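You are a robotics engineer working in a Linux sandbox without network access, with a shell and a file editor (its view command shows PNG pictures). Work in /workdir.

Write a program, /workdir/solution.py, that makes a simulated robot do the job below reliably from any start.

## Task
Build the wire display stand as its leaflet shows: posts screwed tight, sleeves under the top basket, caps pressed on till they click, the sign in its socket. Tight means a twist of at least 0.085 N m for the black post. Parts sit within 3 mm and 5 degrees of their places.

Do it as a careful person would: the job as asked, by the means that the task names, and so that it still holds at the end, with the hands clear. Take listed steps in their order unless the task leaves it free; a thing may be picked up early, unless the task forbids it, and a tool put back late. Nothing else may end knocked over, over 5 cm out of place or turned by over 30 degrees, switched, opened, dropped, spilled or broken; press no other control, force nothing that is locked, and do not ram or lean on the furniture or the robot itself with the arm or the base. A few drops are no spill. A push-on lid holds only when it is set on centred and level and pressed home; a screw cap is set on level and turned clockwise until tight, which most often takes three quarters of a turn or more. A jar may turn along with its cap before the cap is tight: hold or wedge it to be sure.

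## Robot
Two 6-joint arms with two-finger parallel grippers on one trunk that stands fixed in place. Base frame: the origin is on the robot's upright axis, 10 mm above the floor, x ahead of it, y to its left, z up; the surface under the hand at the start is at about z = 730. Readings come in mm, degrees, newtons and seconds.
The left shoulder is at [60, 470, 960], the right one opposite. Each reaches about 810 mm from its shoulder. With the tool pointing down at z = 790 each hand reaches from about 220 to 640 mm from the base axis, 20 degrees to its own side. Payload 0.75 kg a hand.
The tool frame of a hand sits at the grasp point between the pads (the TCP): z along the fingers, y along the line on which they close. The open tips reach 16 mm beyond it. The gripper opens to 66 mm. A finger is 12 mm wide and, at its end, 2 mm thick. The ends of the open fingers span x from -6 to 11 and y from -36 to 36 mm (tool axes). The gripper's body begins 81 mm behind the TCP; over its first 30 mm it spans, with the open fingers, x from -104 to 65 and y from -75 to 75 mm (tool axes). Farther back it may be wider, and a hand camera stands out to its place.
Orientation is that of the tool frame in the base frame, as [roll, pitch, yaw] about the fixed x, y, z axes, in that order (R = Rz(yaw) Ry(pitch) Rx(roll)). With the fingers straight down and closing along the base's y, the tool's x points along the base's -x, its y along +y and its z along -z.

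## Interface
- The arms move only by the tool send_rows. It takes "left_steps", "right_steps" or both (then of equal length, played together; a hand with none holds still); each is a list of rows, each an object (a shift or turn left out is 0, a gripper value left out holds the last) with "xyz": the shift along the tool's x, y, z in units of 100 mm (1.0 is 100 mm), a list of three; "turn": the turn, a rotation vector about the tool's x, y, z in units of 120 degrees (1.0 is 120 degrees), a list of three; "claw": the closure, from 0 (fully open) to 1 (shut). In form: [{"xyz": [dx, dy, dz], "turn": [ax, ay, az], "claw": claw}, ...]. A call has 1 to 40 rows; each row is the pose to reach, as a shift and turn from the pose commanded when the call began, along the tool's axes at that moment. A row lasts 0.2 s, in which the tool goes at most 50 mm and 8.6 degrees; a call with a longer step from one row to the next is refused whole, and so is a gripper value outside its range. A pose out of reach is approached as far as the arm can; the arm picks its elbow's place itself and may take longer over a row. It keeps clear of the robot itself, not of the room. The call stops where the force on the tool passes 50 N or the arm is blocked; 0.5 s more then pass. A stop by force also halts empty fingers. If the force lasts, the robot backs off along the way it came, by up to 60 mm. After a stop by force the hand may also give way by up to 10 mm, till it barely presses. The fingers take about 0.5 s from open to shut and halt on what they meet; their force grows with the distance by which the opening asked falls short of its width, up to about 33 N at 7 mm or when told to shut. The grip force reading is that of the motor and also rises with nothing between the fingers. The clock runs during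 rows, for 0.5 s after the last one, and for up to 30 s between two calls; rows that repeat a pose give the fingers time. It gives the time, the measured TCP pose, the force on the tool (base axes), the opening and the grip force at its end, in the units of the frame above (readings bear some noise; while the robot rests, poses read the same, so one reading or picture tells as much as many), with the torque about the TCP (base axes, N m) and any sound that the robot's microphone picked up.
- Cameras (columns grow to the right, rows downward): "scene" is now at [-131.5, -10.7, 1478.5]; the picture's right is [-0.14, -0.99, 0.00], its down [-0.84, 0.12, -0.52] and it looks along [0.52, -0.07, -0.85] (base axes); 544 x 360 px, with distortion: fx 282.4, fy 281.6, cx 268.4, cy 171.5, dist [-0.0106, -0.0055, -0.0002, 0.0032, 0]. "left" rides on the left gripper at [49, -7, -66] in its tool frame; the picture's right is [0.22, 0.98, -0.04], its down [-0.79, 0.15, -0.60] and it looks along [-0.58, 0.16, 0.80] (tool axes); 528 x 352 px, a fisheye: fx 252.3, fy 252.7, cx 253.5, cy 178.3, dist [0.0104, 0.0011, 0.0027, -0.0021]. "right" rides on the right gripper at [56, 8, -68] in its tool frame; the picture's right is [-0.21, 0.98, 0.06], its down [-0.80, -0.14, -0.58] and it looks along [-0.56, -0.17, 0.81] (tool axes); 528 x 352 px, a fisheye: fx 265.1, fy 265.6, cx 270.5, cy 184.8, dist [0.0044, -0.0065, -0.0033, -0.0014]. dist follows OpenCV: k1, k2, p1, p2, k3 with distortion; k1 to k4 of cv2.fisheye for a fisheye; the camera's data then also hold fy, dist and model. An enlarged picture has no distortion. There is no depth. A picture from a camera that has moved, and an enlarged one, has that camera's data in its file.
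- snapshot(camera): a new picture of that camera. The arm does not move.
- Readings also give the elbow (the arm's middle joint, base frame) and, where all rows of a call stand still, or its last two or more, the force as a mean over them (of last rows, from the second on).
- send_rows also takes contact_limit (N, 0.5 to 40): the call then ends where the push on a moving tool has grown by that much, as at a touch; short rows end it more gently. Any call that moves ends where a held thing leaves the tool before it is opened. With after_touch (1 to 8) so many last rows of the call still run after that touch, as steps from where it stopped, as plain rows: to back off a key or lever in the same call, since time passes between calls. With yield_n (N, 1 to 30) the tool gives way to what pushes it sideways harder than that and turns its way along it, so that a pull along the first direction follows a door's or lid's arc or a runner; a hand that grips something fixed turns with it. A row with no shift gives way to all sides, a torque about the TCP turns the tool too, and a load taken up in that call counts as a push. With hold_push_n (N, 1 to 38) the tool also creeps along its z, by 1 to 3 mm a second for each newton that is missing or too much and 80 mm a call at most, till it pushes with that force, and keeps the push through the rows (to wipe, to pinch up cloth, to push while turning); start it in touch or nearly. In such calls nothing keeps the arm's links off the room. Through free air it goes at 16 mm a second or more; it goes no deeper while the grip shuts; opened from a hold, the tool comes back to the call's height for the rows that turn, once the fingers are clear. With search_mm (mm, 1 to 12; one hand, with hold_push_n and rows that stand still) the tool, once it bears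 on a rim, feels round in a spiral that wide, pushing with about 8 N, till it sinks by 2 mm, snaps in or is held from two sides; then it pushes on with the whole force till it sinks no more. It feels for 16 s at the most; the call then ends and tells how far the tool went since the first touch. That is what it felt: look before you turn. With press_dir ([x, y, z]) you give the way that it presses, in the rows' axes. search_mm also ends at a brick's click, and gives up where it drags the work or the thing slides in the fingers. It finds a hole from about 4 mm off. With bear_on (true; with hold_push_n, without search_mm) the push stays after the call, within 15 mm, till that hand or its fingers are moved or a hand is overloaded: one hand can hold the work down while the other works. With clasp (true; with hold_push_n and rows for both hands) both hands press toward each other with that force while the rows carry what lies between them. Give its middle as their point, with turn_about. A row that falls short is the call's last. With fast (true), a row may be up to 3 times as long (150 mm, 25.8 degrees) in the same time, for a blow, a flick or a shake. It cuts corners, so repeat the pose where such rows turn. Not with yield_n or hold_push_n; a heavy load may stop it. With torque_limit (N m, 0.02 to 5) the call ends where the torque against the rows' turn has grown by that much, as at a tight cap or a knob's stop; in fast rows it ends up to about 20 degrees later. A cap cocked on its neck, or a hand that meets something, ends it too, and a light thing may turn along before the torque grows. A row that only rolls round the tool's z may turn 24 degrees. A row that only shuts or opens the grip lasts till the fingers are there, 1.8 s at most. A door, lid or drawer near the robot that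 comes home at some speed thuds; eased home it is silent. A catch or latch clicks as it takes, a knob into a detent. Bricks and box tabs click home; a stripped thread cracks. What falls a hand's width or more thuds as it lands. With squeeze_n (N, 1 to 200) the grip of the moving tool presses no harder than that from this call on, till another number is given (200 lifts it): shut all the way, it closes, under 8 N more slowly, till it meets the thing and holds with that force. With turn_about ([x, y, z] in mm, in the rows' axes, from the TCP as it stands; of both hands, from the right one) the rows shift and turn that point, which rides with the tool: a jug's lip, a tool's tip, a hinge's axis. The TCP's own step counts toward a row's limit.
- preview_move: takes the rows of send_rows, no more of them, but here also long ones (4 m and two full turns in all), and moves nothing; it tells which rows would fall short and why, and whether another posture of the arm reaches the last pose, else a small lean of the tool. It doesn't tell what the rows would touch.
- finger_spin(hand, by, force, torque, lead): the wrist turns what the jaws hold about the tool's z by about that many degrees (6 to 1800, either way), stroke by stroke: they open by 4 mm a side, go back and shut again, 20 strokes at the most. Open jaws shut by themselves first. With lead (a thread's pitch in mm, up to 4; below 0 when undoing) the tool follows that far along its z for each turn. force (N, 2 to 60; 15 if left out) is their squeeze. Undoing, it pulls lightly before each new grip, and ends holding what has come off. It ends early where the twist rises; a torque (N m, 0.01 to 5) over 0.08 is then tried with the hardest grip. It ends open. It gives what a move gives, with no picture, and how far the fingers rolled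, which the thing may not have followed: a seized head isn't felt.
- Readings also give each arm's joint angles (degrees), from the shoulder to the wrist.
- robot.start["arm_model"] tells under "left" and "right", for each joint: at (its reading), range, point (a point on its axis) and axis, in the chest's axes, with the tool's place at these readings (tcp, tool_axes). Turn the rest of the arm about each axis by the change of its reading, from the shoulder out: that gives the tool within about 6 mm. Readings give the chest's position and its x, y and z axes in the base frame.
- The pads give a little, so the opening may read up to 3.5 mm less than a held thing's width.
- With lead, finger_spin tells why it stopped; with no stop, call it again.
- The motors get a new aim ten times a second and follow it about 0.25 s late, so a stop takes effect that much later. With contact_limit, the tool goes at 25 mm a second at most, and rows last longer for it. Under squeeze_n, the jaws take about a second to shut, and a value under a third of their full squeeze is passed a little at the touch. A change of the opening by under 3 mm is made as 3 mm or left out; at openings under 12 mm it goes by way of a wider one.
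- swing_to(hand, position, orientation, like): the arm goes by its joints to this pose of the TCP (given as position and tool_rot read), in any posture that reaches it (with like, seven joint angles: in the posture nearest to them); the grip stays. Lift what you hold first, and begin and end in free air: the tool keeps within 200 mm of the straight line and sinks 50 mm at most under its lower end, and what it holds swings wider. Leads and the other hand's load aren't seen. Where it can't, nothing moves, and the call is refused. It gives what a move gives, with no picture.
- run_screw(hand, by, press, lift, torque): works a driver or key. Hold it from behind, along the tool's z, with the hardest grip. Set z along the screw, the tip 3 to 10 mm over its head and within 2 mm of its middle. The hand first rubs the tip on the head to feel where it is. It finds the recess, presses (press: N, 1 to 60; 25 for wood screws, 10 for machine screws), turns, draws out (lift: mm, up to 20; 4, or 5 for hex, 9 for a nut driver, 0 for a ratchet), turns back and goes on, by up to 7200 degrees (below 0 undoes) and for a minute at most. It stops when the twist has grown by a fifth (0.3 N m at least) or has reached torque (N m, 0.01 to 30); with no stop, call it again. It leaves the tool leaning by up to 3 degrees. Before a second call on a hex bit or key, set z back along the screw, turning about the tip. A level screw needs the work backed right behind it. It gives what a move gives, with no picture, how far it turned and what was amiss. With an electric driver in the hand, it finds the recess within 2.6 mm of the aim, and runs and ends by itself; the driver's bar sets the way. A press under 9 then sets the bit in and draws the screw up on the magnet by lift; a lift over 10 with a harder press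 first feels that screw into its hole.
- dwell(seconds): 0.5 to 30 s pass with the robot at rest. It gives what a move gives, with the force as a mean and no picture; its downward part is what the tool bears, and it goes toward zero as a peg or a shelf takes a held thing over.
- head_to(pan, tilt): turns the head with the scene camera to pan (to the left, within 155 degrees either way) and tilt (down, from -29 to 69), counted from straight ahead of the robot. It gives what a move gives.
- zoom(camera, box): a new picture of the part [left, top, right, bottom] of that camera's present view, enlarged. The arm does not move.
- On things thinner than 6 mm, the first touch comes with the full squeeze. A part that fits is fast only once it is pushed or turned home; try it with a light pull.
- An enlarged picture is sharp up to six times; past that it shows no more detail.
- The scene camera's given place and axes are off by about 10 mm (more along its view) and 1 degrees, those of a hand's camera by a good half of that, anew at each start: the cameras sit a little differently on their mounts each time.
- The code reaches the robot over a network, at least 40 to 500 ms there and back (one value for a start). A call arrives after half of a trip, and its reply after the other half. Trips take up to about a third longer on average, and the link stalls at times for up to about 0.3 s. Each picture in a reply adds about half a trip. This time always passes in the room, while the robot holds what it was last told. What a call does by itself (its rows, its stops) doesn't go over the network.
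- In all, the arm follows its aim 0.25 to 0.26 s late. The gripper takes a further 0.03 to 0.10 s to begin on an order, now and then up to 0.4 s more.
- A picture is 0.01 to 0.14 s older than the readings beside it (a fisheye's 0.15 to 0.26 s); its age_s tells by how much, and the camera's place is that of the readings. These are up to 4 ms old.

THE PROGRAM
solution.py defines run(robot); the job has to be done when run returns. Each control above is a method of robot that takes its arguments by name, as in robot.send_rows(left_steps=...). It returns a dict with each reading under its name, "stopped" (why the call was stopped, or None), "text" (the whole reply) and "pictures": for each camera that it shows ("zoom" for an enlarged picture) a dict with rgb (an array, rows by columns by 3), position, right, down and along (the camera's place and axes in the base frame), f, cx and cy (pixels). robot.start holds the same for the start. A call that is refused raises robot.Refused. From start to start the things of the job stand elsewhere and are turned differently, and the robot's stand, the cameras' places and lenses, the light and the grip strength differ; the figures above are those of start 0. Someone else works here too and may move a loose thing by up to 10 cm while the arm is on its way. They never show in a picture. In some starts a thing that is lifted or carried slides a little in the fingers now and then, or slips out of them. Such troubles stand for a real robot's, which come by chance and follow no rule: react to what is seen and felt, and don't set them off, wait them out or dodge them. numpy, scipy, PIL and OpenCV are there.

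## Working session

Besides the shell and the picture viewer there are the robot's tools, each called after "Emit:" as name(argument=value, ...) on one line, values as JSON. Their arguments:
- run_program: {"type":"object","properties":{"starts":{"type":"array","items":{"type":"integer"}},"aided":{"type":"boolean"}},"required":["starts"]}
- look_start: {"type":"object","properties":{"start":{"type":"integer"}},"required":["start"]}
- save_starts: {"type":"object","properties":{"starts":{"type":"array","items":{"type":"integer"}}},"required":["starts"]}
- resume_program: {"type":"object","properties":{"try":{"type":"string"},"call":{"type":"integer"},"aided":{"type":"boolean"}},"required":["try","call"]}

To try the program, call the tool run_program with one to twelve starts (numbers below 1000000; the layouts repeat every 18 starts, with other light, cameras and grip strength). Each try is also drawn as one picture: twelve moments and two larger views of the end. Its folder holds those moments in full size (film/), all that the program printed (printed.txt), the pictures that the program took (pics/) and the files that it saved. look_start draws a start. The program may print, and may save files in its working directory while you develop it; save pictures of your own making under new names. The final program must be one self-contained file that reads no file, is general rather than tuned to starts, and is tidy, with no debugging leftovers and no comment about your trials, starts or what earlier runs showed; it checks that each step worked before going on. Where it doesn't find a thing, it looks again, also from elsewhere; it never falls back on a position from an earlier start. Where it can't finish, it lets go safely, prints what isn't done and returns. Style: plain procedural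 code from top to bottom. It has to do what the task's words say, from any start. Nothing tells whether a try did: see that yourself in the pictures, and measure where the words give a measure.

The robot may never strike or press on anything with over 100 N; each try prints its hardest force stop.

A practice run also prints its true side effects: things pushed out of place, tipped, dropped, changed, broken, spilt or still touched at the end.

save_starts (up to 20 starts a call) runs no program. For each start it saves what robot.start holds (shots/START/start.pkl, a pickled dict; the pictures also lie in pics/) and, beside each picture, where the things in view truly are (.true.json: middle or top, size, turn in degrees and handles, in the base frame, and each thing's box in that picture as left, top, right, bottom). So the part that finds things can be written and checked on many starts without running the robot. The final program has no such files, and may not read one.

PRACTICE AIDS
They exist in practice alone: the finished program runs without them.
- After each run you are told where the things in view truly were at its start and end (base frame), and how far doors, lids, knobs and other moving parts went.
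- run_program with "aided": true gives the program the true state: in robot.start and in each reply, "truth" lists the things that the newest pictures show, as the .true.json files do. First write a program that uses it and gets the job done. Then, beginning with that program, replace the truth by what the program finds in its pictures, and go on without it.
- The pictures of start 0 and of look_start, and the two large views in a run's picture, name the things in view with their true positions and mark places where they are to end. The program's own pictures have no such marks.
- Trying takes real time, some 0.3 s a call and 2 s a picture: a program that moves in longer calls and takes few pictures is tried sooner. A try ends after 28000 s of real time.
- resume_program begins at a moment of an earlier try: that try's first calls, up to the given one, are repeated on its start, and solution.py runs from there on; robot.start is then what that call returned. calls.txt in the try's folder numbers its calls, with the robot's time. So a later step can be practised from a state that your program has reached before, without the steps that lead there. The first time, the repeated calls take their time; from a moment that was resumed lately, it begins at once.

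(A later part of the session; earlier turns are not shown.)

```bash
            twin, hold = np.unravel_index(np.argmin(costs + variety(job, costs.shape)), costs.shape)
            plans.append({"cost": costs.min(), "hand": hand, "hold": (side, hold),
                          "tool": thing["pose"] @ twins_of(kind)[twin] @ inverse(holds[hold])})
    return min(plans, key=lambda plan: plan["cost"])


def off_board(job, points):
    """How far points lie outside the outline of the board."""
    return (np.abs(apply(inverse(job["board"]["pose"]), points)[..., :2]) - job["board"]["boxes"][0][1]).max(-1)
''')
sub('plan','''    centre, half = job["board"]
    outside = (np.abs(apply(inverse(centre), feet)[..., :2]) - half).max(-1)
''','''    outside = off_board(job, feet)
''')
sub('plan','''        between = stance_costs(job, hand, "base", paths[some, 4:-1:4, None], holds, 0.0, prisms).max(1)
        total = (np.sort(ends)[:30] + between) / 2 + costs[some, None]
''','''        between = stance_costs(job, hand, "base", paths[some, 2:-1:2, None], holds, 0.0, prisms, 9.0).max(1)
        free_ends = -inverse(holds)[:, :3, 3]
        across = np.abs(apply(inverse(start) @ job["work"], free_ends) - free_ends)[:, 1]
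        total = (np.sort(ends)[:30] + between) / 2 + costs[some, None] + 2 * np.log1p(across / 10)
''')
sub('plan','''    cost, job["work"], job["parking"] = min(choices, key=lambda choice: choice[0])
    if cost == np.inf:
        raise Trouble("there is no place for the base where the hands reach all its corners")
''','''    cost, job["work"], job["parking"] = min(choices, key=lambda choice: choice[0])
    return cost < np.inf
''')
sub('plan','''at which all the parts are best put on."""''','''at which all the parts are best put on. Tells whether there is one."""''')
sub('plan','while costs.min(initial=np.inf) + 3 <','while costs.min(initial=np.inf) + 9 <')
sub('plan','if cost + 3 < min(','if cost + 9 < min(')
sub('plan','parts = [part for part in things_of(job, kind) if part["state"] == "loose"]','parts = in_state(things_of(job, kind), "loose")')
# ---- skills
sub('skills','("parked", "placed", "fitted")','("parked", "placed", "seated", "fitted")')
func('skills','check_grip','''
def is_gripping(job, hand, kind):
    return job[hand]["width"] > max(THICKNESS[kind] * job["scale"] - 4, 1.0)


def check_grip(job, hand):
    kind = job[hand]["load"]["kind"]
    if not is_gripping(job, hand, kind):
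        raise Trouble("the %s has slipped from the %s hand" % (kind, hand))
''')
sub('skills','''    spot, yaw = apply(inverse(thing["pose"]) @ tool, pads), yaw_of(thing["pose"])
''','''    spot, planned = apply(inverse(thing["pose"]) @ tool, pads), thing["pose"]
    any_turn_fits = thing["kind"] in ROUND and abs(planned[2, 2]) > 0.7
''')
sub('skills','''        turn = rot_z(0.0 if thing["kind"] in ROUND else yaw_of(thing["pose"]) - yaw)
        goal = pose(turn @ tool[:3, :3], apply(thing["pose"], spot)) @ shift(-pads)
''','''        turn = rot_z(0.0 if any_turn_fits else pose_gap(thing["pose"], planned)[5])
        goal = pose(turn @ tool[:3, :3], apply(thing["pose"], spot)) @ shift(-pads)
        tips = apply(goal, grid((-3, 8), np.array([-0.5, 0.5]) * OPENING[thing["kind"]], (16,)))
        goal[2, 3] += max(np.max(job["table"] + BOARD_TOP * (off_board(job, tips) < -3) - tips[:, 2]) + 0.5, 0) * (not any_turn_fits)
''')
sub('skills','''    if length(gap) > 3.5:
        raise''','''    if length(gap * [1, 1, 0.7 if thing["kind"] in ("base", "post") else 1]) > 3.5:
        raise''')
sub('skills','''    set_grip(job, hand, 0.0)
    held = shift(off - pads)''','''    if set_grip(job, hand, 0.0) > THICKNESS[thing["kind"]] * job["scale"] + 3 or not is_gripping(job, hand, thing["kind"]):
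        raise Trouble("the %s hand does not get hold of the %s (%.1f mm)" % (hand, thing["kind"], job[hand]["width"]))
    held = shift(off - pads)''')
sub('skills','''job[hand]["width"], off)  #dev
    check_grip(job, hand)
''','''job[hand]["width"], off)  #dev
''')
sub('skills','''def take_hold(job, hand, thing, tool):
''','''def take_hold(job, hand, thing, tool):
    job["at hand"], thing["home"] = thing, thing["pose"]
''')
func('skills','pass_on','''
def pass_on(job, giver, onward):
    """Hand the load to the other hand."""
    taker, thing = OTHER[giver], job[giver]["load"]
    kind = thing["kind"]
    cost, giving, taking = plan_passing(job, kind, giver, thing["held"][None], onward, obstacles(job))[0]
    if cost == np.inf:
        raise Trouble("the %s cannot be handed over" % kind)
    park(job, taker)
    set_grip(job, taker, OPENING[kind])
    travel(job, giver, joints_for(giver, giving))
    settle(job, giver, giving, within=2.0, height=2.0)
    check_grip(job, giver)
    thing["pose"] = giving @ thing["held"]
    unsettle(thing, 2.5, 2.0, giving)
    goal = close_in(job, taker, thing, taking, LIFT[kind])
    grip(job, taker, thing, goal)
    job[giver]["load"] = None
    set_grip(job, giver, OPENING[kind])
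    slide_to(job, giver, shift(LIFT[kind] * UP) @ true_tool(job, giver))
    check_grip(job, taker)
''')
func('skills','stance_for','''
def leaving_costs(job, hand, frames, lift, prisms):
    """The twins of these poses, and the cost of leaving the load at each as the hand holds it."""
    thing = job[hand]["load"]
    twins = (frames[..., None, :, :] @ twins_of(thing["kind"])).reshape(-1, 4, 4)
    return twins, stance_costs(job, hand, thing["kind"], twins, thing["held"], lift - 8, prisms, -3.0)


def stance_for(job, hand, frames, lift, prisms):
    """The twin of these poses in which the hand can best leave its load."""
    twins, costs = leaving_costs(job, hand, frames, lift, prisms)
    if costs.min(initial=np.inf) == np.inf:
        raise Trouble("the %s hand cannot set the %s down as it holds it" % (hand, job[hand]["load"]["kind"]))
    return twins[np.argmin(costs + variety(job, len(costs)))]
''')
func('skills','put','''
def put(job, hand, spots):
    """Set the load down, the basket on the base and any other on the table, and see where it stands."""
    thing, base = job[hand]["load"], job["base"]
    kind = thing["kind"]
    park(job, OTHER[hand])
    look(job, [hand], [thing], outer_points(job, carried(job, hand)))
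    place = inverse(base["pose"]) @ stance_for(job, hand, spots, LIFT[kind], obstacles(job))
    come_above(job, hand, base["pose"] @ place @ inverse(thing["held"]), LIFT[kind])
    check_grip(job, hand)
    things = [thing] + [base] * (kind == "basket")
    unsettle(base, (0.2, 0.2, 0.7), (2, 2, 1))
    if not look(job, [hand], things, outer_points(job, carried(job, hand)))[1:].all() and not job["attempt"]:
        raise Trouble("the base is not where it was")
    spot = base["pose"] @ place
    tool = spot @ inverse(thing["held"])
    slide_to(job, hand, shift(16 * UP) @ tool)
    settle(job, hand, shift(15 * UP) @ tool, within=2.0, height=4.0, tries=4)
    glide(job, hand, shift(-1.5 * UP) @ tool, 2.5, learn=False)
    let_go(job, hand, "parked" if kind == "basket" else "loose")
    thing.update(pose=spot, doubt=doubt_of((1.0, 1.0, 2.0), (3, 3, 1.5)))
    rise(job, hand, LIFT[kind])
    if not look(job, [hand], [thing], outer_points(job, thing))[0] and kind != "sign":
        raise Trouble("the %s does not stand where it was put" % kind)


def empty_hands(job):
    """Put down what a hand still holds."""
    for hand in HANDS:
        thing = job[hand]["load"]
        if thing and thing["kind"] in ROUND:
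            prisms = obstacles(job) + later_obstacles(job, thing["kind"])
            spots, room = table_spots(job, thing["kind"], grid(np.arange(320, 600, 28), np.arange(-400, 460, 28), (0,)), prisms)
            put(job, hand, spots[room > min(25, room.max() - 10)])
        elif thing:
            put(job, hand, job["base"]["pose"] @ job["parking"] if thing is job["basket"] else thing["home"])


def drag_by(job, thing, way):
    """Slide the board or the holder a little along the table, by a part that stands in it. Returns how far that part went."""
    kind = thing["kind"]
    tools = thing["pose"] @ twins_of(kind)[:, None] @ inverse(holds_of(job, kind)[0])
    costs = np.array([hold_costs(job, hand, kind, thing["pose"], obstacles(job, [thing]))
                      + hold_costs(job, hand, kind, shift(way) @ thing["pose"], obstacles(job, things_of(job, kind)))
                      - 12 * (tools[..., :3, 1] @ unit(way)) ** 2 for hand in HANDS])
    if costs.min() == np.inf:
        raise Trouble("no hand can push the %s aside" % kind)
    side, twin, hold = np.unravel_index(costs.argmin(), costs.shape)
    hand = HANDS[side]
    take_hold(job, hand, thing, tools[twin, hold])
    job[hand]["load"], thing["state"] = None, "loose"
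    start = true_tool(job, hand)
    glide(job, hand, shift(way + UP) @ start, 3.0, learn=False)
    settle(job, hand, shift(way + UP) @ start, within=2.5, height=3.0, tries=2)
    went = pose_gap(true_tool(job, hand), start)[:3] * [1, 1, 0]
    thing["pose"] = shift(went) @ thing["pose"]
    set_grip(job, hand, OPENING[kind])
    rise(job, hand, LIFT[kind])
    return went
''')
sub('skills','SEARCH_STEP = {"post": 1.2, "sleeve": 1.0, "cap": 0.8, "basket": 1.5, "sign": 0.4}','SEARCH_STEP = {"post": 0.7, "sleeve": 0.55, "cap": 0.5, "basket": 1.0, "sign": 0.3}')
sub('skills','mouth, 0.5 * SEARCH_STEP[kind], 1.5, 8,','mouth, 0.7 * SEARCH_STEP[kind], 1.2, 8,')
sub('skills','travel(job, hand, q[cost.argmin()])','travel(job, hand, q[np.argmin(cost + variety(job, len(q)))])')
sub('skills','''        for attempt in range(14):
            aside = SEARCH_STEP[kind] * np.sqrt(max(attempt - 2, 0)) * rot_z(137.5 * attempt)[:2, 0]
''','''        for attempt in range(16):
            aside = SEARCH_STEP[kind] * np.sqrt(max(attempt - 1, 0) * (1 + job["attempt"] % 2)) * rot_z(137.5 * attempt)[:2, 0]
''')
sub('skills','''    prisms = obstacles(job) if kind == "post" else later_obstacles(job, kind, (), corner if kind in ROUND else None)
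''','''    prisms = obstacles(job) if kind == "post" else later_obstacles(job, kind, (), corner if kind in ROUND else None)
    check_grip(job, hand)
''')
func('skills','nearer_hand','''
def sits_right(job, thing, proud=0.0):
    """Whether a part is seen on its seat, or no more above it than one that is not yet home."""
    beside, above, lean = seat_error(job, thing)
    return beside < 3.0 and -4.0 < above < proud + 3.0 and lean < 4.0


def nearer_hand(job, thing):
    """The empty hand whose shoulder is nearer to a thing; the other one is drawn back."""
    hand = min(HANDS, key=lambda hand: (bool(job[hand]["load"]), length(thing["pose"][:3, 3] - SHOULDER[hand])))
    park(job, OTHER[hand])
    return hand


def is_on_seat(job, thing, proud=0.0):
    """Whether a part sits right; where the last look says no, a closer one decides."""
    if sits_right(job, thing, proud):
        return True
    unsettle(thing, 1.0, 2.0)
    unsettle(job["base"], (0.2, 0.2, 0.7), (2, 2, 1))
    seen = inspect(job, nearer_hand(job, thing), [thing, job["base"]])
    note(job, "second look", thing["kind"], seen, seat_error(job, thing))  #dev
    return seen and sits_right(job, thing, proud)
''')
sub('skills','''    for stroke in range(10):
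        unsettle(base''','''    down = False
    for stroke in range(12):
        unsettle(base''')
s=open('/workdir/src/skills.py').read(); a=s.index('        roll(job, hand, -138'); b=s.index('    else:\n        raise Trouble("the post does not get tight")')
s=s[:a]+'''        roll(job, hand, (-25 if down else -138) - SIDE[hand] * job[hand]["q"][5], 22.0)
        gap = settle(job, hand, pose(true_tool(job, hand)[:3, :3], grasp()[:3, 3]), within=1.0, height=2.0)
        if length(gap) > 6 or not 0.7 < set_grip(job, hand, 0.0) / THICKNESS["post"] / job["scale"] < 1.15:
            raise Trouble("the post is not between the fingers")
        free = roll(job, hand, 50, 2.5, torque_limit=PROOF_TWIST) if down else roll(job, hand, 270, 6.9, torque_limit=0.08)
        twists = [job[hand]["torque"][2]]
        while not free and len(twists) < 6 and min(twists[-2:]) < 0.17:
            roll(job, hand, 2.5, 1.0)
            twists.append(job[hand]["torque"][2])
        note(job, "stroke", stroke, gap, free, job[hand]["q"][5], np.array(twists), pose_gap(grasp(), true_tool(job, hand))[:3])  #dev
        set_grip(job, hand, 28.0)
        if not free and (down or min(twists[-2:]) > 0.17):
            break
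        down = not free
'''+s[b:]
open('/workdir/src/skills.py','w').write(s)
sub('skills','LEVER = {"basket": 1.5, "sign": 0.15}\n','LEVER = {"basket": 1.5, "sign": 0.15}\nPROOF_TWIST = 0.095     # N m that a post has to stand; 0.085 are asked\n')
sub('skills','''    seen = look(job, [hand], [post, base], around(post["pose"] @ shift(45 * UP), 30, 30, 100))
    note(job, "screwed", seen, seat_error(job, post))  #dev''','''    look(job, [hand], [post, base], around(post["pose"] @ shift(45 * UP), 30, 30, 100))
    note(job, "screwed", seat_error(job, post))  #dev''')
sub('skills','''    seen = look(job, [hand], [cap, base], around(cap["pose"], 35, 35, 35))
    note(job, "pressed", seen, seat_error(job, cap))  #dev''','''    if not look(job, [hand], [cap, base], around(cap["pose"], 35, 35, 35))[0]:
        raise Trouble("the cap is not on its post")
    note(job, "pressed", seat_error(job, cap))  #dev
    if not clicked and job["attempt"] < 3:
        raise Trouble("the cap does not click")
    if not clicked:
        job["unsure"].append("a cap was pressed as hard as the arm can, but no click was heard")''')
sub('skills','UP * (16 * job["scale"] + gap)','UP * (CAP_TOP * job["scale"] + gap)')
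sub('skills','''    come_above(job, hand, tool_at(0), 14.0)
''','''    set_grip(job, hand, OPENING["cap"])
    come_above(job, hand, tool_at(0), 14.0)
''')
sub('plan','"cap": 10.0, "sign": 17.8}','"cap": 9.0, "sign": 17.8}')
E
python e2.py
cat > ../src/steps.py <<'E'


# ---------------------------------------------------------------- finding things again

def find_shelf(job, shelf, reach):
    """Search for a shelf round the place where it was. Tells whether it was found."""
    hand, kind, state = nearer_hand(job, shelf), shelf["kind"], shelf["state"]
    heights = job["table"] + np.array([0, 20, 40]) if state == "lost" else shelf["pose"][2, 3:]
    set_grip(job, hand, FULL_OPENING)
    face(job, hand, np.append(shelf["pose"][:2, 3], heights[0]), reach + np.array([220, 270, 330]), things=job["things"])
    pic = take_picture(job, hand)
    x, y, z, turn = grid(*[np.arange(-reach, reach + 1, 8)] * 2, heights, np.arange(-36, 37, 6)).T
    guesses = pose(rot_z(yaw_of(shelf["pose"]) + turn), np.stack([x, y, z], -1) + shelf["pose"][:3, 3] * [1, 1, 0])
    others = [job["base"]] if kind == "basket" else in_state([job["basket"]], "loose", "held")
    hidden = covered_by(job, pic, others)
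    found = search_shelf(pic, rods_of(job, kind), inverse(pic["pose"]) @ guesses, hidden, (6, 5, 4, 3, 2.5, 2, 1.5))
    frames = [inverse(pic["pose"]) @ shelf["pose"]] + [found @ shift([k * WIRE_PITCH * job["scale"], 0, 0]) for k in (0, 1, -1)]
    fit = max((fit_shelf(job, pic, kind, frame, hidden=hidden) for frame in frames), key=lambda fit: fit["share"])
    frame = pic["pose"] @ fit["pose"]
    note(job, "shelf", kind, fit["share"], pose_gap(frame, shelf["pose"]))  #dev
    if fit["share"] < 0.5:
        return False
    set_pose(job, shelf, frame if kind == "basket" else pose(rot_z(yaw_of(frame)), [*frame[:2, 3], job["table"]]))
    shelf["doubt"] = doubt_of(1.0, 3.0) if kind == "basket" else doubt_of((0.3, 0.3, 1.0), (3, 3, 1.5))
    seen = look(job, [hand], [shelf], outer_points(job, shelf))[0]
    if seen and kind == "basket":
        on_base = inverse(job["base"]["pose"]) @ shelf["pose"]
        shelf["state"] = "parked" if length(on_base[:2, 3]) < 70 and on_base[2, 3] > 30 and tilt_of(on_base) < 5 else "loose"
    return seen


def resting_poses(job, part):
    """The ways in which a part may stand or lie where it is."""
    frame = part["pose"]
    centre = outer_points(job, part).mean(0)
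    rots = [frame[:3, :3]]
    if part["kind"] == "post" and tilt_of(frame) > 45:
        rots.append(frame[:3, :3] @ rot_x(180.0))
    if part["kind"] in ("sleeve", "cap") and part["state"] == "loose":
        rots = [np.eye(3), rot_x(180.0), *rot_z(np.arange(0, 360, 30)) @ rot_x(90.0 + 9 * (part["kind"] == "sleeve"))]
    return pose(np.array(rots), centre) @ shift(-apply(inverse(frame), centre))


def identify(job, part):
    """Look closely at a part's place from two sides, and find how it stands or lies. If it is not there, it is lost."""
    hand, state, frames, points = nearer_hand(job, part), part["state"], resting_poses(job, part), outer_points(job, part)
    set_grip(job, hand, FULL_OPENING)
    cameras, pics, choices = [], [], []
    for _ in range(2):
        cameras.append(face(job, hand, points.mean(0), close_distances(points), cameras, [part]))
        pics.append(take_picture(job, hand, points))
    part["state"] = "lost"
    for frame in frames:
        middle = shift(-apply(inverse(frame), points.mean(0)))
        first = measure(job, pics[0], dict(part, pose=frame), doubt_of(3.0 if abs(frame[2, 2]) > 0.7 else 9.0, 4.0, middle))
        second = measure(job, pics[1], dict(part, pose=first["pose"]), doubt_of(3.0, 2.5, middle))
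        choices.append((np.mean([fit["share"] * (fit["count"] > 20) for fit in (first, second)]) + 0.02 * frame[2, 2], second["pose"]))
    share, frame = max(choices, key=lambda choice: choice[0])
    note(job, "identify", part["kind"], np.array([choice[0] for choice in choices]), frame[:3, 3], tilt_of(frame))  #dev
    if share > (0.6 if part["kind"] in ("sleeve", "cap") else 0.45):
        part.update(state=state, pose=frame, doubt=doubt_of(2.0, 1.5))
        observe(job, pics, [part])


def search_table(job):
    """Survey the table anew, and have a close look at each part that turns up in a new place."""
    sure = [(part["kind"], part["pose"]) for part in in_state(things_of(job, *WANTED), "loose")]
    last_seen = np.mean([part["pose"][:2, 3] for part in in_state(job["things"], "lost")], axis=0)
    places = np.vstack([places_to_see(job), np.clip(last_seen + grid((-50, 50), (-50, 50)), (330, job["corner"][1, 3] + 60), (680, 500))])
    views, cameras, ruled_out = [], [], {kind: [] for kind in WANTED}
    for turn in range(6):
        if turn % 2 == 0:
            job["surveyed"] = False
            views += look_over(job, places, cameras)
            job["surveyed"] = True
        read_views(job, views, ruled_out)
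        for part in in_state(things_of(job, *WANTED), "loose"):
            same = [frame for kind, frame in sure if kind == part["kind"] and length(frame[:3, 3] - part["pose"][:3, 3]) < 5]
            if same:
                part["pose"] = same[0]
                continue
            identify(job, part)
            if part["state"] == "lost":
                ruled_out[part["kind"]].append(part["pose"])
            else:
                sure.append((part["kind"], part["pose"]))
        if not in_state(job["things"], "lost"):
            return
    raise Trouble("the %s is nowhere to be seen" % in_state(job["things"], "lost")[0]["kind"])


def draw_back(job):
    """Bring both hands clear of the work. They keep what they carry, and let go of all else."""
    for hand in HANDS:
        thing = job[hand]["load"]
        job[hand]["push"] = 0.0
        if thing:
            set_grip(job, hand, 0.0)
        if thing is job["base"]:
            let_go(job, hand, "loose")
        elif thing and not is_gripping(job, hand, thing["kind"]):
            let_go(job, hand, "lost")
        elif not thing and job[hand]["asked"] == 0:
            set_grip(job, hand, job[hand]["width"] + 12)
    for hand in sorted(HANDS, key=lambda hand: bool(job[hand]["load"])):
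        for _ in range(4):
            if free_room(job, hand, true_joints(job, hand), hand_balls(job, hand), obstacles(job)) < 8:
                glide(job, hand, shift(22 * UP) @ true_tool(job, hand), 5.0, learn=False)
        park(job, hand)


def recover(job):
    """After a step has gone wrong, draw back and see how things stand now."""
    job["surveyed"] = job["begun"]
    draw_back(job)
    if not job["begun"]:
        return
    for shelf in [job["base"]] + in_state([job["basket"]], "loose", "parked", "lost"):
        if not find_shelf(job, shelf, 120):
            raise Trouble("the %s is nowhere to be seen" % shelf["kind"])
    part = job["at hand"]
    if part["kind"] in WANTED and part["state"] in ("loose", "placed", "seated"):
        identify(job, part)
    if in_state(job["things"], "lost"):
        empty_hands(job)
        search_table(job)


# ---------------------------------------------------------------- the steps of the job

CORNER_ORDER = (0, 3, 1, 2)


def make_room(job):
    """Choose the work place. If the posts' holder leaves none, push its near end a little aside."""
    if choose_work_place(job):
        return
    if not job.get("made room"):
        posts = sorted(things_of(job, "post"), key=lambda post: post["pose"][0, 3])
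        drag_by(job, posts[1], 36 * unit(np.cross(UP, posts[-1]["pose"][:3, 3] - posts[0]["pose"][:3, 3])))
        job["made room"] = True
        park(job, "left")
        for post in posts:
            post["state"] = "lost"
        search_table(job)
    if not choose_work_place(job):
        raise Trouble("there is no place for the base where the hands reach all its corners")


def relay(job, thing, plan):
    if plan["cost"] == np.inf:
        raise Trouble("no hand can move the %s as it has to" % thing["kind"])
    take(job, plan["hand"], thing, plan["tool"])
    put(job, plan["hand"], plan["spot"])


def park_basket(job):
    """The basket lies where the hands reach best, so it is laid across the base, clear of the studs, till its turn comes."""
    base, basket = job["base"], job["basket"]
    empty_hands(job)
    for _ in range(3):
        studs = placed_balls(base["pose"], np.insert(CORNERS + UP * STUD_FOOT, 3, 0.0, axis=1) * job["scale"])
        if basket["state"] == "parked" and ball_gaps(studs, thing_prisms(job, "basket", basket["pose"])).min() > 32:
            job["parking"] = inverse(base["pose"]) @ basket["pose"]
            return
        plan = plan_parking(job)
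        job["parking"] = inverse(base["pose"]) @ plan["spot"]
        relay(job, basket, plan)
    raise Trouble("the basket does not stay across the base")


def shift_board(job, way):
    """Slide the board by the sign that stands in it; the parts on it go along."""
    sign = things_of(job, "sign")[0]
    riders = [part for part in in_state(things_of(job, "sleeve", "cap"), "loose") if off_board(job, part["pose"][:3, 3]) < -3]
    unsettle(sign, 2.5, (20, 3, 1))
    if not inspect(job, nearer_hand(job, sign), [sign]):
        raise Trouble("the sign is not where it was")
    went = drag_by(job, sign, way)
    note(job, "board", way, went)  #dev
    for thing in riders + [job["board"]]:
        thing["pose"] = shift(went) @ thing["pose"]
    for part in riders:
        unsettle(part, 0.0, (4, 4, 0))
    return went


def move_parts(job, reserved, is_in_way):
    """Carry the small parts that are in the way to free spots outside the reserved room."""
    for kind in ("sleeve", "cap"):
        for part, corner, _ in pairings(job, kind, CORNER_ORDER):
            if is_in_way(part, ball_gaps(placed_balls(part["pose"], thing_balls(job, kind)), reserved).min()):
                note(job, "move", kind, part["pose"][:3, 3])  #dev
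                relay(job, part, plan_relay(job, part, seat_costs(job, kind, corner), reserved + base_lane(job)))


def base_lane(job):
    """The room that the base needs on its way to its work place."""
    path = plan_slide(job, obstacles(job, things_of(job, "base", "basket", "sleeve", "cap")))["path"]
    return [one for frame in path[::2] for one in thing_prisms(job, "basket", frame)]


def taking_cost(job, part, later=False):
    prisms = later_obstacles(job, part["kind"], [part]) if later else obstacles(job, [part])
    return least_costs(job, part["kind"], part["pose"], prisms).min()


def uncover_parts(job):
    """Where the sign keeps the hands from a part behind it, draw the board forward, take the part out and push the board back."""
    empty_hands(job)
    sign, board = things_of(job, "sign")[0], job["board"]
    covered = [part for part in things_of(job, "sleeve", "cap")
               if 0 < part["pose"][0, 3] - sign["pose"][0, 3] < 130 and taking_cost(job, part) > 2 * RELAY_COST]
    if covered and "board home" not in job:
        way = -42 * unit(sign["pose"][:3, 1] * [1, 1, 0] * np.sign(sign["pose"][0, 1]))
        lane = [box_in(shift(way) @ board["pose"], (0, 0), board["boxes"][0][1], 0, 0, 12)]
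        move_parts(job, lane, lambda part, gap: gap < 0 and off_board(job, part["pose"][:3, 3]) > -3
                   and off_board(job, part["pose"][:3, 3] - way) < off_board(job, part["pose"][:3, 3]) - 2)
        home = board["pose"]
        shift_board(job, way)
        job.update({"board home": home, "covered": [part["pose"] for part in covered]})
    if "board home" in job:
        lane = [box_in(frame, (0, 0), board["boxes"][0][1], 0, 0, 12) for frame in (board["pose"], job["board home"])]
        move_parts(job, lane, lambda part, gap: any(length(part["pose"][:3, 3] - frame[:3, 3]) < 15 for frame in job["covered"]))
        shift_board(job, pose_gap(job["board home"], board["pose"])[:3])


def drag_base(job):
    """Slide the base toward its work place by one end; at that reach it is too heavy to lift."""
    base, basket = job["base"], job["basket"]
    plan = plan_slide(job, obstacles(job, [base, basket]))
    if plan["cost"] == np.inf:
        raise Trouble("the base cannot be slid to its work place")
    hand = plan["hand"]
    take_hold(job, hand, base, plan["tool"])
    joints = [true_joints(job, hand)]
    for tool in plan["path"][2::2] @ inverse(base["held"]):
        tool[2, 3] = true_tool(job, hand)[2, 3] + 1.0
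        joints += straight_joints(hand, joints[-1], tool, 6.0)
    if not follow(job, hand, joints[1:], learn=False):
        raise Trouble("the base is stuck")
    settle(job, hand, tool, within=2.0, height=3.0, tries=3)
    note(job, "dragged", hand, job[hand]["width"])  #dev
    let_go(job, hand, "loose")
    rise(job, hand, LIFT["base"])
    if not (find_shelf(job, base, 48) and find_shelf(job, basket, 48)):
        raise Trouble("the base is not where it was slid to")
    note(job, "slid", pose_gap(job["work"], base["pose"]), pose_gap(base["pose"] @ job["parking"], basket["pose"]))  #dev


def slide_base(job):
    """Clear the base's way and bring it to its work place, in as many goes as it takes."""
    base = job["base"]
    for go in range(6):
        park_basket(job)
        missing = length(apply(base["pose"], CORNERS) - apply(job["work"], CORNERS))[:, None].max()
        if missing < 4 + 3 * go and upright_costs(job, base["pose"]).min(0).max() < np.inf:
            base["state"], job["work"] = "fitted", base["pose"]
            return
        move_parts(job, base_lane(job), lambda part, gap: gap < 8 or taking_cost(job, part, True) > taking_cost(job, part) + RELAY_COST)
        drag_base(job)
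    raise Trouble("the base does not come to its work place")


def lay_out_parts(job):
    """Move the small parts that could not be carried to the stand from where they are."""
    empty_hands(job)
    for kind in ("sleeve", "cap"):
        for part, corner, cost in pairings(job, kind, CORNER_ORDER):
            if cost > 1.5 * RELAY_COST:
                plan = plan_relay(job, part, seat_costs(job, kind, corner))
                note(job, "lay out", kind, corner, cost, plan["cost"])  #dev
                if plan["cost"] < cost - 2:
                    relay(job, part, plan)


def fetch(job, kind, corner):
    """Get a part for this corner in hand, by way of a spot on the table if need be."""
    if kind in ROUND:
        done = [part["corner"] for part in in_state(things_of(job, kind), "fitted")]
        thing = next(part for part, k, _ in pairings(job, kind, [k for k in CORNER_ORDER if k not in done]) if k == corner)
    else:
        thing = things_of(job, kind)[0]
    job["at hand"] = thing
    if kind == "sign":
        unsettle(thing, 2.5, (20, 3, 1))
        if not inspect(job, nearer_hand(job, thing), [thing]):
            raise Trouble("the sign is not where it was")
    onward = seat_costs(job, kind, corner if kind in ROUND else None)
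    for _ in range(3):
        plan = plan_fetch(job, thing, onward, obstacles(job, [thing]), kind == "sign")
        note(job, "fetch", kind, corner, plan["hand"], plan["cost"], 180 - tilt_of(plan["tool"]))  #dev
        if plan["cost"] < np.inf:
            take(job, plan["hand"], thing, plan["tool"])
            return
        if kind in ROUND:
            relay(job, thing, plan_relay(job, thing, onward))
    raise Trouble("no hand can bring the %s to the stand" % kind)


def loaded_hand(job):
    return next(hand for hand in HANDS if job[hand]["load"])


def fit_part(job, kind, corner=0):
    """Bring a part to its seat and make it fast, going on from wherever an earlier attempt has left it."""
    parts = things_of(job, kind)
    if kind in ROUND and job["attempt"] % 2 == 0:
        empty_hands(job)
    if not in_state(parts, "held", "placed", "seated"):
        fetch(job, kind, corner)
        mark(job, "has-%s%d" % (kind, corner))  #dev
    if in_state(parts, "held"):
        if kind == "sign" and leaving_costs(job, loaded_hand(job), seat(job, kind), ENTRY[kind] + LOOK_GAP, obstacles(job))[1].min() > 15:
            pass_on(job, loaded_hand(job), seat_costs(job, kind))
        insert(job, loaded_hand(job), corner)
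        mark(job, "on-%s%d" % (kind, corner))  #dev
    thing = in_state(parts, "placed", "seated")[0]
    if thing["state"] == "placed" and not is_on_seat(job, thing, 3.5 * (kind in ("post", "cap"))):
        thing["state"] = "loose"
        raise Trouble("the %s has not come onto its seat" % kind)
    thing["state"] = "seated"
    if kind == "post":
        screw_in(job, thing)
    if kind == "cap":
        press_home(job, thing)
    if not is_on_seat(job, thing):
        raise Trouble("the %s does not sit right" % kind)
    thing.update(state="fitted", pose=seat(job, kind, corner) if kind in ROUND else thing["pose"])
E
cat > ../src/start.py <<'E'


# ---------------------------------------------------------------- the whole job

ATTEMPTS = 6
STEPS = [("find how the arms and cameras stand", calibrate, ()), ("find the parts", survey, ()),
         ("choose the work place", make_room, ()), ("lay the basket aside", park_basket, ()),
         ("free the parts behind the sign", uncover_parts, ()), ("bring the base to the work place", slide_base, ()),
         ("lay out the small parts", lay_out_parts, ())]
STEPS += [("fit %s %d" % (kind, count + 1) if kind in ROUND else "fit the " + kind, fit_part, (kind, corner))
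          for kind in ("post", "sleeve", "basket", "cap", "sign") for count, corner in enumerate(CORNER_ORDER[:WANTED.get(kind, 1)])]


def new_job(robot):
    """All that is known of the arms and the things. A thing is lost, loose, held, parked, placed, seated or fitted."""
    kinds = ["base", "basket"] + [kind for kind, count in WANTED.items() for _ in range(count)]
    things = [{"kind": kind, "pose": np.eye(4), "state": "lost" if kind in WANTED else "loose", "doubt": doubt_of(0.3, 1.0)}
              for kind in kinds]
    job = {"robot": robot, "things": things, "base": things[0], "basket": things[1], "at hand": things[0], "fixtures": [],
           "views": [], "surveyed": False, "begun": False, "corner": shift([290.0, -200.0, 0.0]),
           "attempt": 0, "chance": np.random.default_rng(4), "unsure": []}
    for hand in HANDS:
        job[hand] = {"way": np.zeros(6), "sag": np.zeros(6), "friction": np.zeros(6), "load": None, "asked": FULL_OPENING}
    note_readings(job, robot.start)
    for hand in HANDS:
        pic = robot.start["pictures"][hand]
        axes = Rotation.from_matrix(np.array([pic["right"], pic["down"], pic["along"]]).T).as_matrix()
        job[hand].update(lens=pic, told_mount=inverse(job[hand]["read"]) @ pose(axes, pic["position"]), aim=job[hand]["q"])
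    unknowns = np.zeros(len(FIRST_DOUBT))
    unknowns[[FIRST_UNKNOWN["scale"], FIRST_UNKNOWN["table"]]] = 0.96, 738.0
    use_unknowns(job, unknowns)
    return job


def succeeds(job, action, *details):
    """Do something, and say what went wrong if it cannot be done."""
    try:
        action(job, *details)
        return True
    except (Trouble, job["robot"].Refused, ValueError) as trouble:
        print("Setback: %s." % trouble)
        trace(job)  #dev
        return False


def carry_out(job, steps):
    """Take the steps in turn, each again after a setback. Returns those that are left undone."""
    for number, (text, step, details) in enumerate(steps):
        for attempt in range(ATTEMPTS):
            job["attempt"] = attempt
            if (not attempt or succeeds(job, recover)) and succeeds(job, step, *details):
                mark(job, NAMES[[one[0] for one in STEPS].index(text)])  #dev
                break
        else:
            succeeds(job, draw_back)
            succeeds(job, empty_hands)
            return steps[number:]
    return []


def run(robot):
    job = new_job(robot)
    undone = carry_out(job, STEPS)
    for _ in range(3):
        if succeeds(job, draw_back):
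            break
    for doubt in job["unsure"]:
        print("Not sure: %s." % doubt)
    print("Not done: %s." % "; ".join(text for text, _, _ in undone) if undone else "The stand is built.")
E
cat > ../exp/main.py <<'E'


NAMES = ["cal", "survey", "place", "park", "uncover", "base", "layout"] + ["%s%d" % d for _, _, d in STEPS[7:]]
def trace(job):
    import sys
    note(job, "TROUBLE", " > ".join(f.name for f in traceback.extract_tb(sys.exc_info()[2])[1:]), traceback.format_exc().splitlines()[-1][:200])
    job["troubles"] = job.get("troubles", 0) + 1
    if job["troubles"] > 7: raise RuntimeError("too many troubles")
def leaflet(job):
    target = np.array([770.0, job["base"]["pose"][1, 3], job["table"] + 150]); park(job, "right")
    q, cams = viewpoints(job, "left", target, (330, 380, 430), (-30, 0, 30))
    travel(job, "left", q[np.argmin(unit(cams - target)[:, 0] + length(cams - target) / 2000)])
    note(job, "leaflet", take_picture(job, "left", around(shift(target), 10, 230, 140))["n"])
def run(robot):
    first = 0
    if RESUME:
        key = min(RESUME, key=lambda k: abs(k[0] - robot.start["t"]) + np.abs(np.array(k[1:]) - (list(robot.start["left_position"]) + list(robot.start["right_position"]))).sum())
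        name, blob = RESUME[key]
        job = thaw(robot, base64.b64decode(blob)); note_readings(job, robot.start); job["troubles"] = 0
        first = NAMES.index(name.split("-")[-1]) + ("-" not in name)
    else:
        job = new_job(robot)
        if carry_out(job, STEPS[:2]): return
        succeeds(job, leaflet); first = 2
    if LAST == 'x': return experiment(job)
    undone = carry_out(job, STEPS[first:NAMES.index(LAST) + 1])
    succeeds(job, draw_back)
    print("undone: " + undone[0][0] if undone else "DONE", job["unsure"])
E
python - <<'E'
from ed import *
sub('motion','''    play(job, hand, [job[hand]["aim"]], opening, squeeze_n=squeeze)
''','''    job[hand]["asked"] = opening
    play(job, hand, [job[hand]["aim"]], opening, squeeze_n=200)
''')
sub('motion','def set_grip(job, hand, opening, squeeze=200):','def set_grip(job, hand, opening):')
sub('calib','''    sightings = find_shelves(job)
''','''    for hand in HANDS:
        swing(job, hand, PARKED)
    sightings = find_shelves(job)
''')
sub('calib','    chance = np.random.default_rng(2)\n','    chance = job["chance"]\n')
sub('skills','''def inspect(job, hand, things):''','''def close_distances(points):
    return np.array([130, 170, 220, 300]) + length(np.ptp(points, axis=0)) / 3


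def inspect(job, hand, things):''')
sub('skills','points.mean(0), np.array([130, 170, 220, 300]) + length(np.ptp(points, axis=0)) / 3, things=things)','points.mean(0), close_distances(points), things=things)')
sub('steps','CORNERS))[:, None].max()','CORNERS)).max()')
E
cd ..; ./build.sh; cat > tmp/conv.py <<'E'
from off import *
def convert(job):
    if 'clutter' in job:
        fr=lambda p:pose(rot_z(angle_of(p[3],p[2])+90*(p[4]>p[5])),[p[0],p[1],job['table']])
        blocks,*rest=job.pop('clutter')
        job['fixtures']=[{'pose':fr(p),'state':'loose','boxes':[(np.eye(4),np.sort(p[4:6]),round(p[-1]-job['table'],3))]} for p in rest]
        job['board']=b=[f for f in job['fixtures'] if f['boxes'][0][2]==4][0]
        b['boxes'].append((inverse(b['pose'])@fr(blocks),(11,32),21))
    job.update({'attempt':0,'chance':np.random.default_rng(4),'begun':True,'unsure':[],'at hand':job['base']})
    for h in HANDS: job[h].setdefault('asked',30)
    return job
if __name__=='__main__':
    J=pickle.load(open('/workdir/tmp/jobs.pkl','rb')); pickle.dump({s:convert(j) for s,j in J.items()},open('/workdir/tmp/jobs.pkl','wb'))
    for f in glob.glob('/workdir/runs/041_*/extra.pkl'):
        ex=pickle.load(open(f,'rb'))
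        for m,(n,b) in ex['marks'].items():
            if m!='cal': ex['marks'][m]=(n,zlib.compress(pickle.dumps(convert(pickle.loads(zlib.decompress(b))))))
        pickle.dump(ex,open(f,'wb'))
E
python tmp/conv.py; python - <<'E'
s=open('/workdir/tmp/off.py').read().replace("for p in job['clutter']: dp","for p in [q for f in job['fixtures'] for q in fixture_prisms(f)]: dp"); open('/workdir/tmp/off.py','w').write(s)
s=open('/workdir/tmp/t7.py').read().replace("choose_work_place(job); f","assert choose_work_place(job); f").replace("except Trouble as e","except (Trouble,AssertionError) as e").replace("'sign'),P,P)","'sign'),P,True)"); open('/workdir/tmp/t7.py','w').write(s)
E
time ./both.sh t7.py
```

```text
0 [426.  44.] -105.0 0.0 sign r6/36 park l3/12 10.2 10.9 slide r15/42 inf*:l4/36 sleeve inf:-- 4 3 5 cap 3 2 1 1 post 0 0 2 0 basket l1/0 9.2 9s
1 [414.  44.] -95.0 0.0 sign r18/4 park l6/12 10.7 11.4 slide l10/25 inf*:l1/4 sleeve 8:r13/48 2 0 4 cap 1 2 4 inf:r8/20 post 2 0 0 0 basket l1/0 9.6 18s
2 [408. 194.] -95.0 0.0 sign l6/40 park l3/23 10.5 10.8 slide l7/8 4*:l0/0 sleeve 1 0 1 3 cap 6 3 inf:-- 1 post 0 0 0 basket l0/0 7.0 10s
3 [372.  44.] -90.0 0.0 sign r3/32 park l2/12 9.1 10.6 slide l8/8 sleeve 6 3 1 1 cap 3 1 6 1 post 1 0 0 0 basket l1/4 9.3 7s
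4 [390.   2.] -100.0 0.0 sign r1/20 park l5/15 10.2 11.2 slide l8/18 sleeve 4 1 0 1 cap 4 1 1 2 post 0 1 3 0 basket l1/3 9.6 14s
5 [390. -10.] -95.0 0.0 sign r1/20 park r7/3 11.0 11.5 slide r8/18 1*:r1/8 sleeve 0 1 4 1 cap 4 5 3 1 post 0 0 3 1 basket r1/0 10.3 13s
6 [426.  68.] -115.0 0.0 sign r3/32 park l6/28 10.2 11.2 slide l10/8 inf*:l1/4 sleeve 4 0 3 inf:r8/36 cap 0 3 1 3 post 0 0 0 1 basket l2/16 8.5 11s
7 [396.  20.] -90.0 0.0 sign r3/32 park l3/15 10.5 10.9 slide l8/0 sleeve 6 1 2 3 cap 5 4 1 1 post 3 1 0 0 basket l1/4 9.8 6s
8  7s
9 [390.  50.] -100.0 0.0 sign r3/32 park l4/19 9.9 10.9 slide l8/8 inf*:l1/8 sleeve 2 2 7 3 cap 2 1 0 3 post 0 0 1 0 basket l1/0 8.8 12s
10 [402.   8.] -95.0 0.0 sign r2/28 park l7/15 10.6 11.5 slide r8/24 sleeve 2 6 0 2 cap 1 3 4 2 post 0 1 3 0 basket l1/0 10.1 12s
11 [408.   2.] -95.0 0.0 sign r2/28 park l13/15 11.3 11.9 slide l8/8 sleeve 1 2 4 1 cap 7 2 1 2 post 0 1 4 0 basket l1/0 10.3 14s
12 [402.  92.] -115.0 0.0 sign r5/32 park l2/16 10.7 10.6 slide l9/16 inf*:l0/0 inf*:r1/0 sleeve 6 3 0 2 cap 1 inf:l1/3 1 2 post 0 0 0 0 basket l1/8 8.0 14s
13 [408. 188.] -95.0 0.0 sign r13/32 park l2/12 9.9 10.7 slide l12/12 sleeve 3 2 4 1 cap 2 inf:r1/8 1 3 post 0 0 0 0 basket l1/3 6.8 14s
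14 [426.  32.] -100.0 0.0 sign r13/32 park l5/12 10.3 11.2 slide l9/18 9*:l1/16 sleeve 0 5 2 4 cap 1 4 4 inf:r7/19 post 0 0 0 3 basket l1/3 9.3 11s
15 [372.  62.] -90.0 0.0 sign r4/40 park l4/12 9.8 11.1 slide l12/32 5*:l4/32 sleeve 0 4 3 4 cap 4 1 0 9:l2/20 post 1 0 0 0 basket l1/0 9.0 10s
16 [390.  -4.] -100.0 0.0 sign r1/20 park r5/28 10.0 11.0 slide r8/0 sleeve 4 2 2 1 cap 6 1 3 2 post 0 1 0 3 basket r1/4 10.4 10s
17 [396.  26.] -95.0 0.0 sign r3/32 park l4/15 9.9 11.0 slide l7/8 sleeve 1 6 3 2 cap 0 7 3 2 post 0 0 0 2 basket r1/12 10.5 6s
real	1m44.479s
user	3m15.956s
sys	0m1.798s
```

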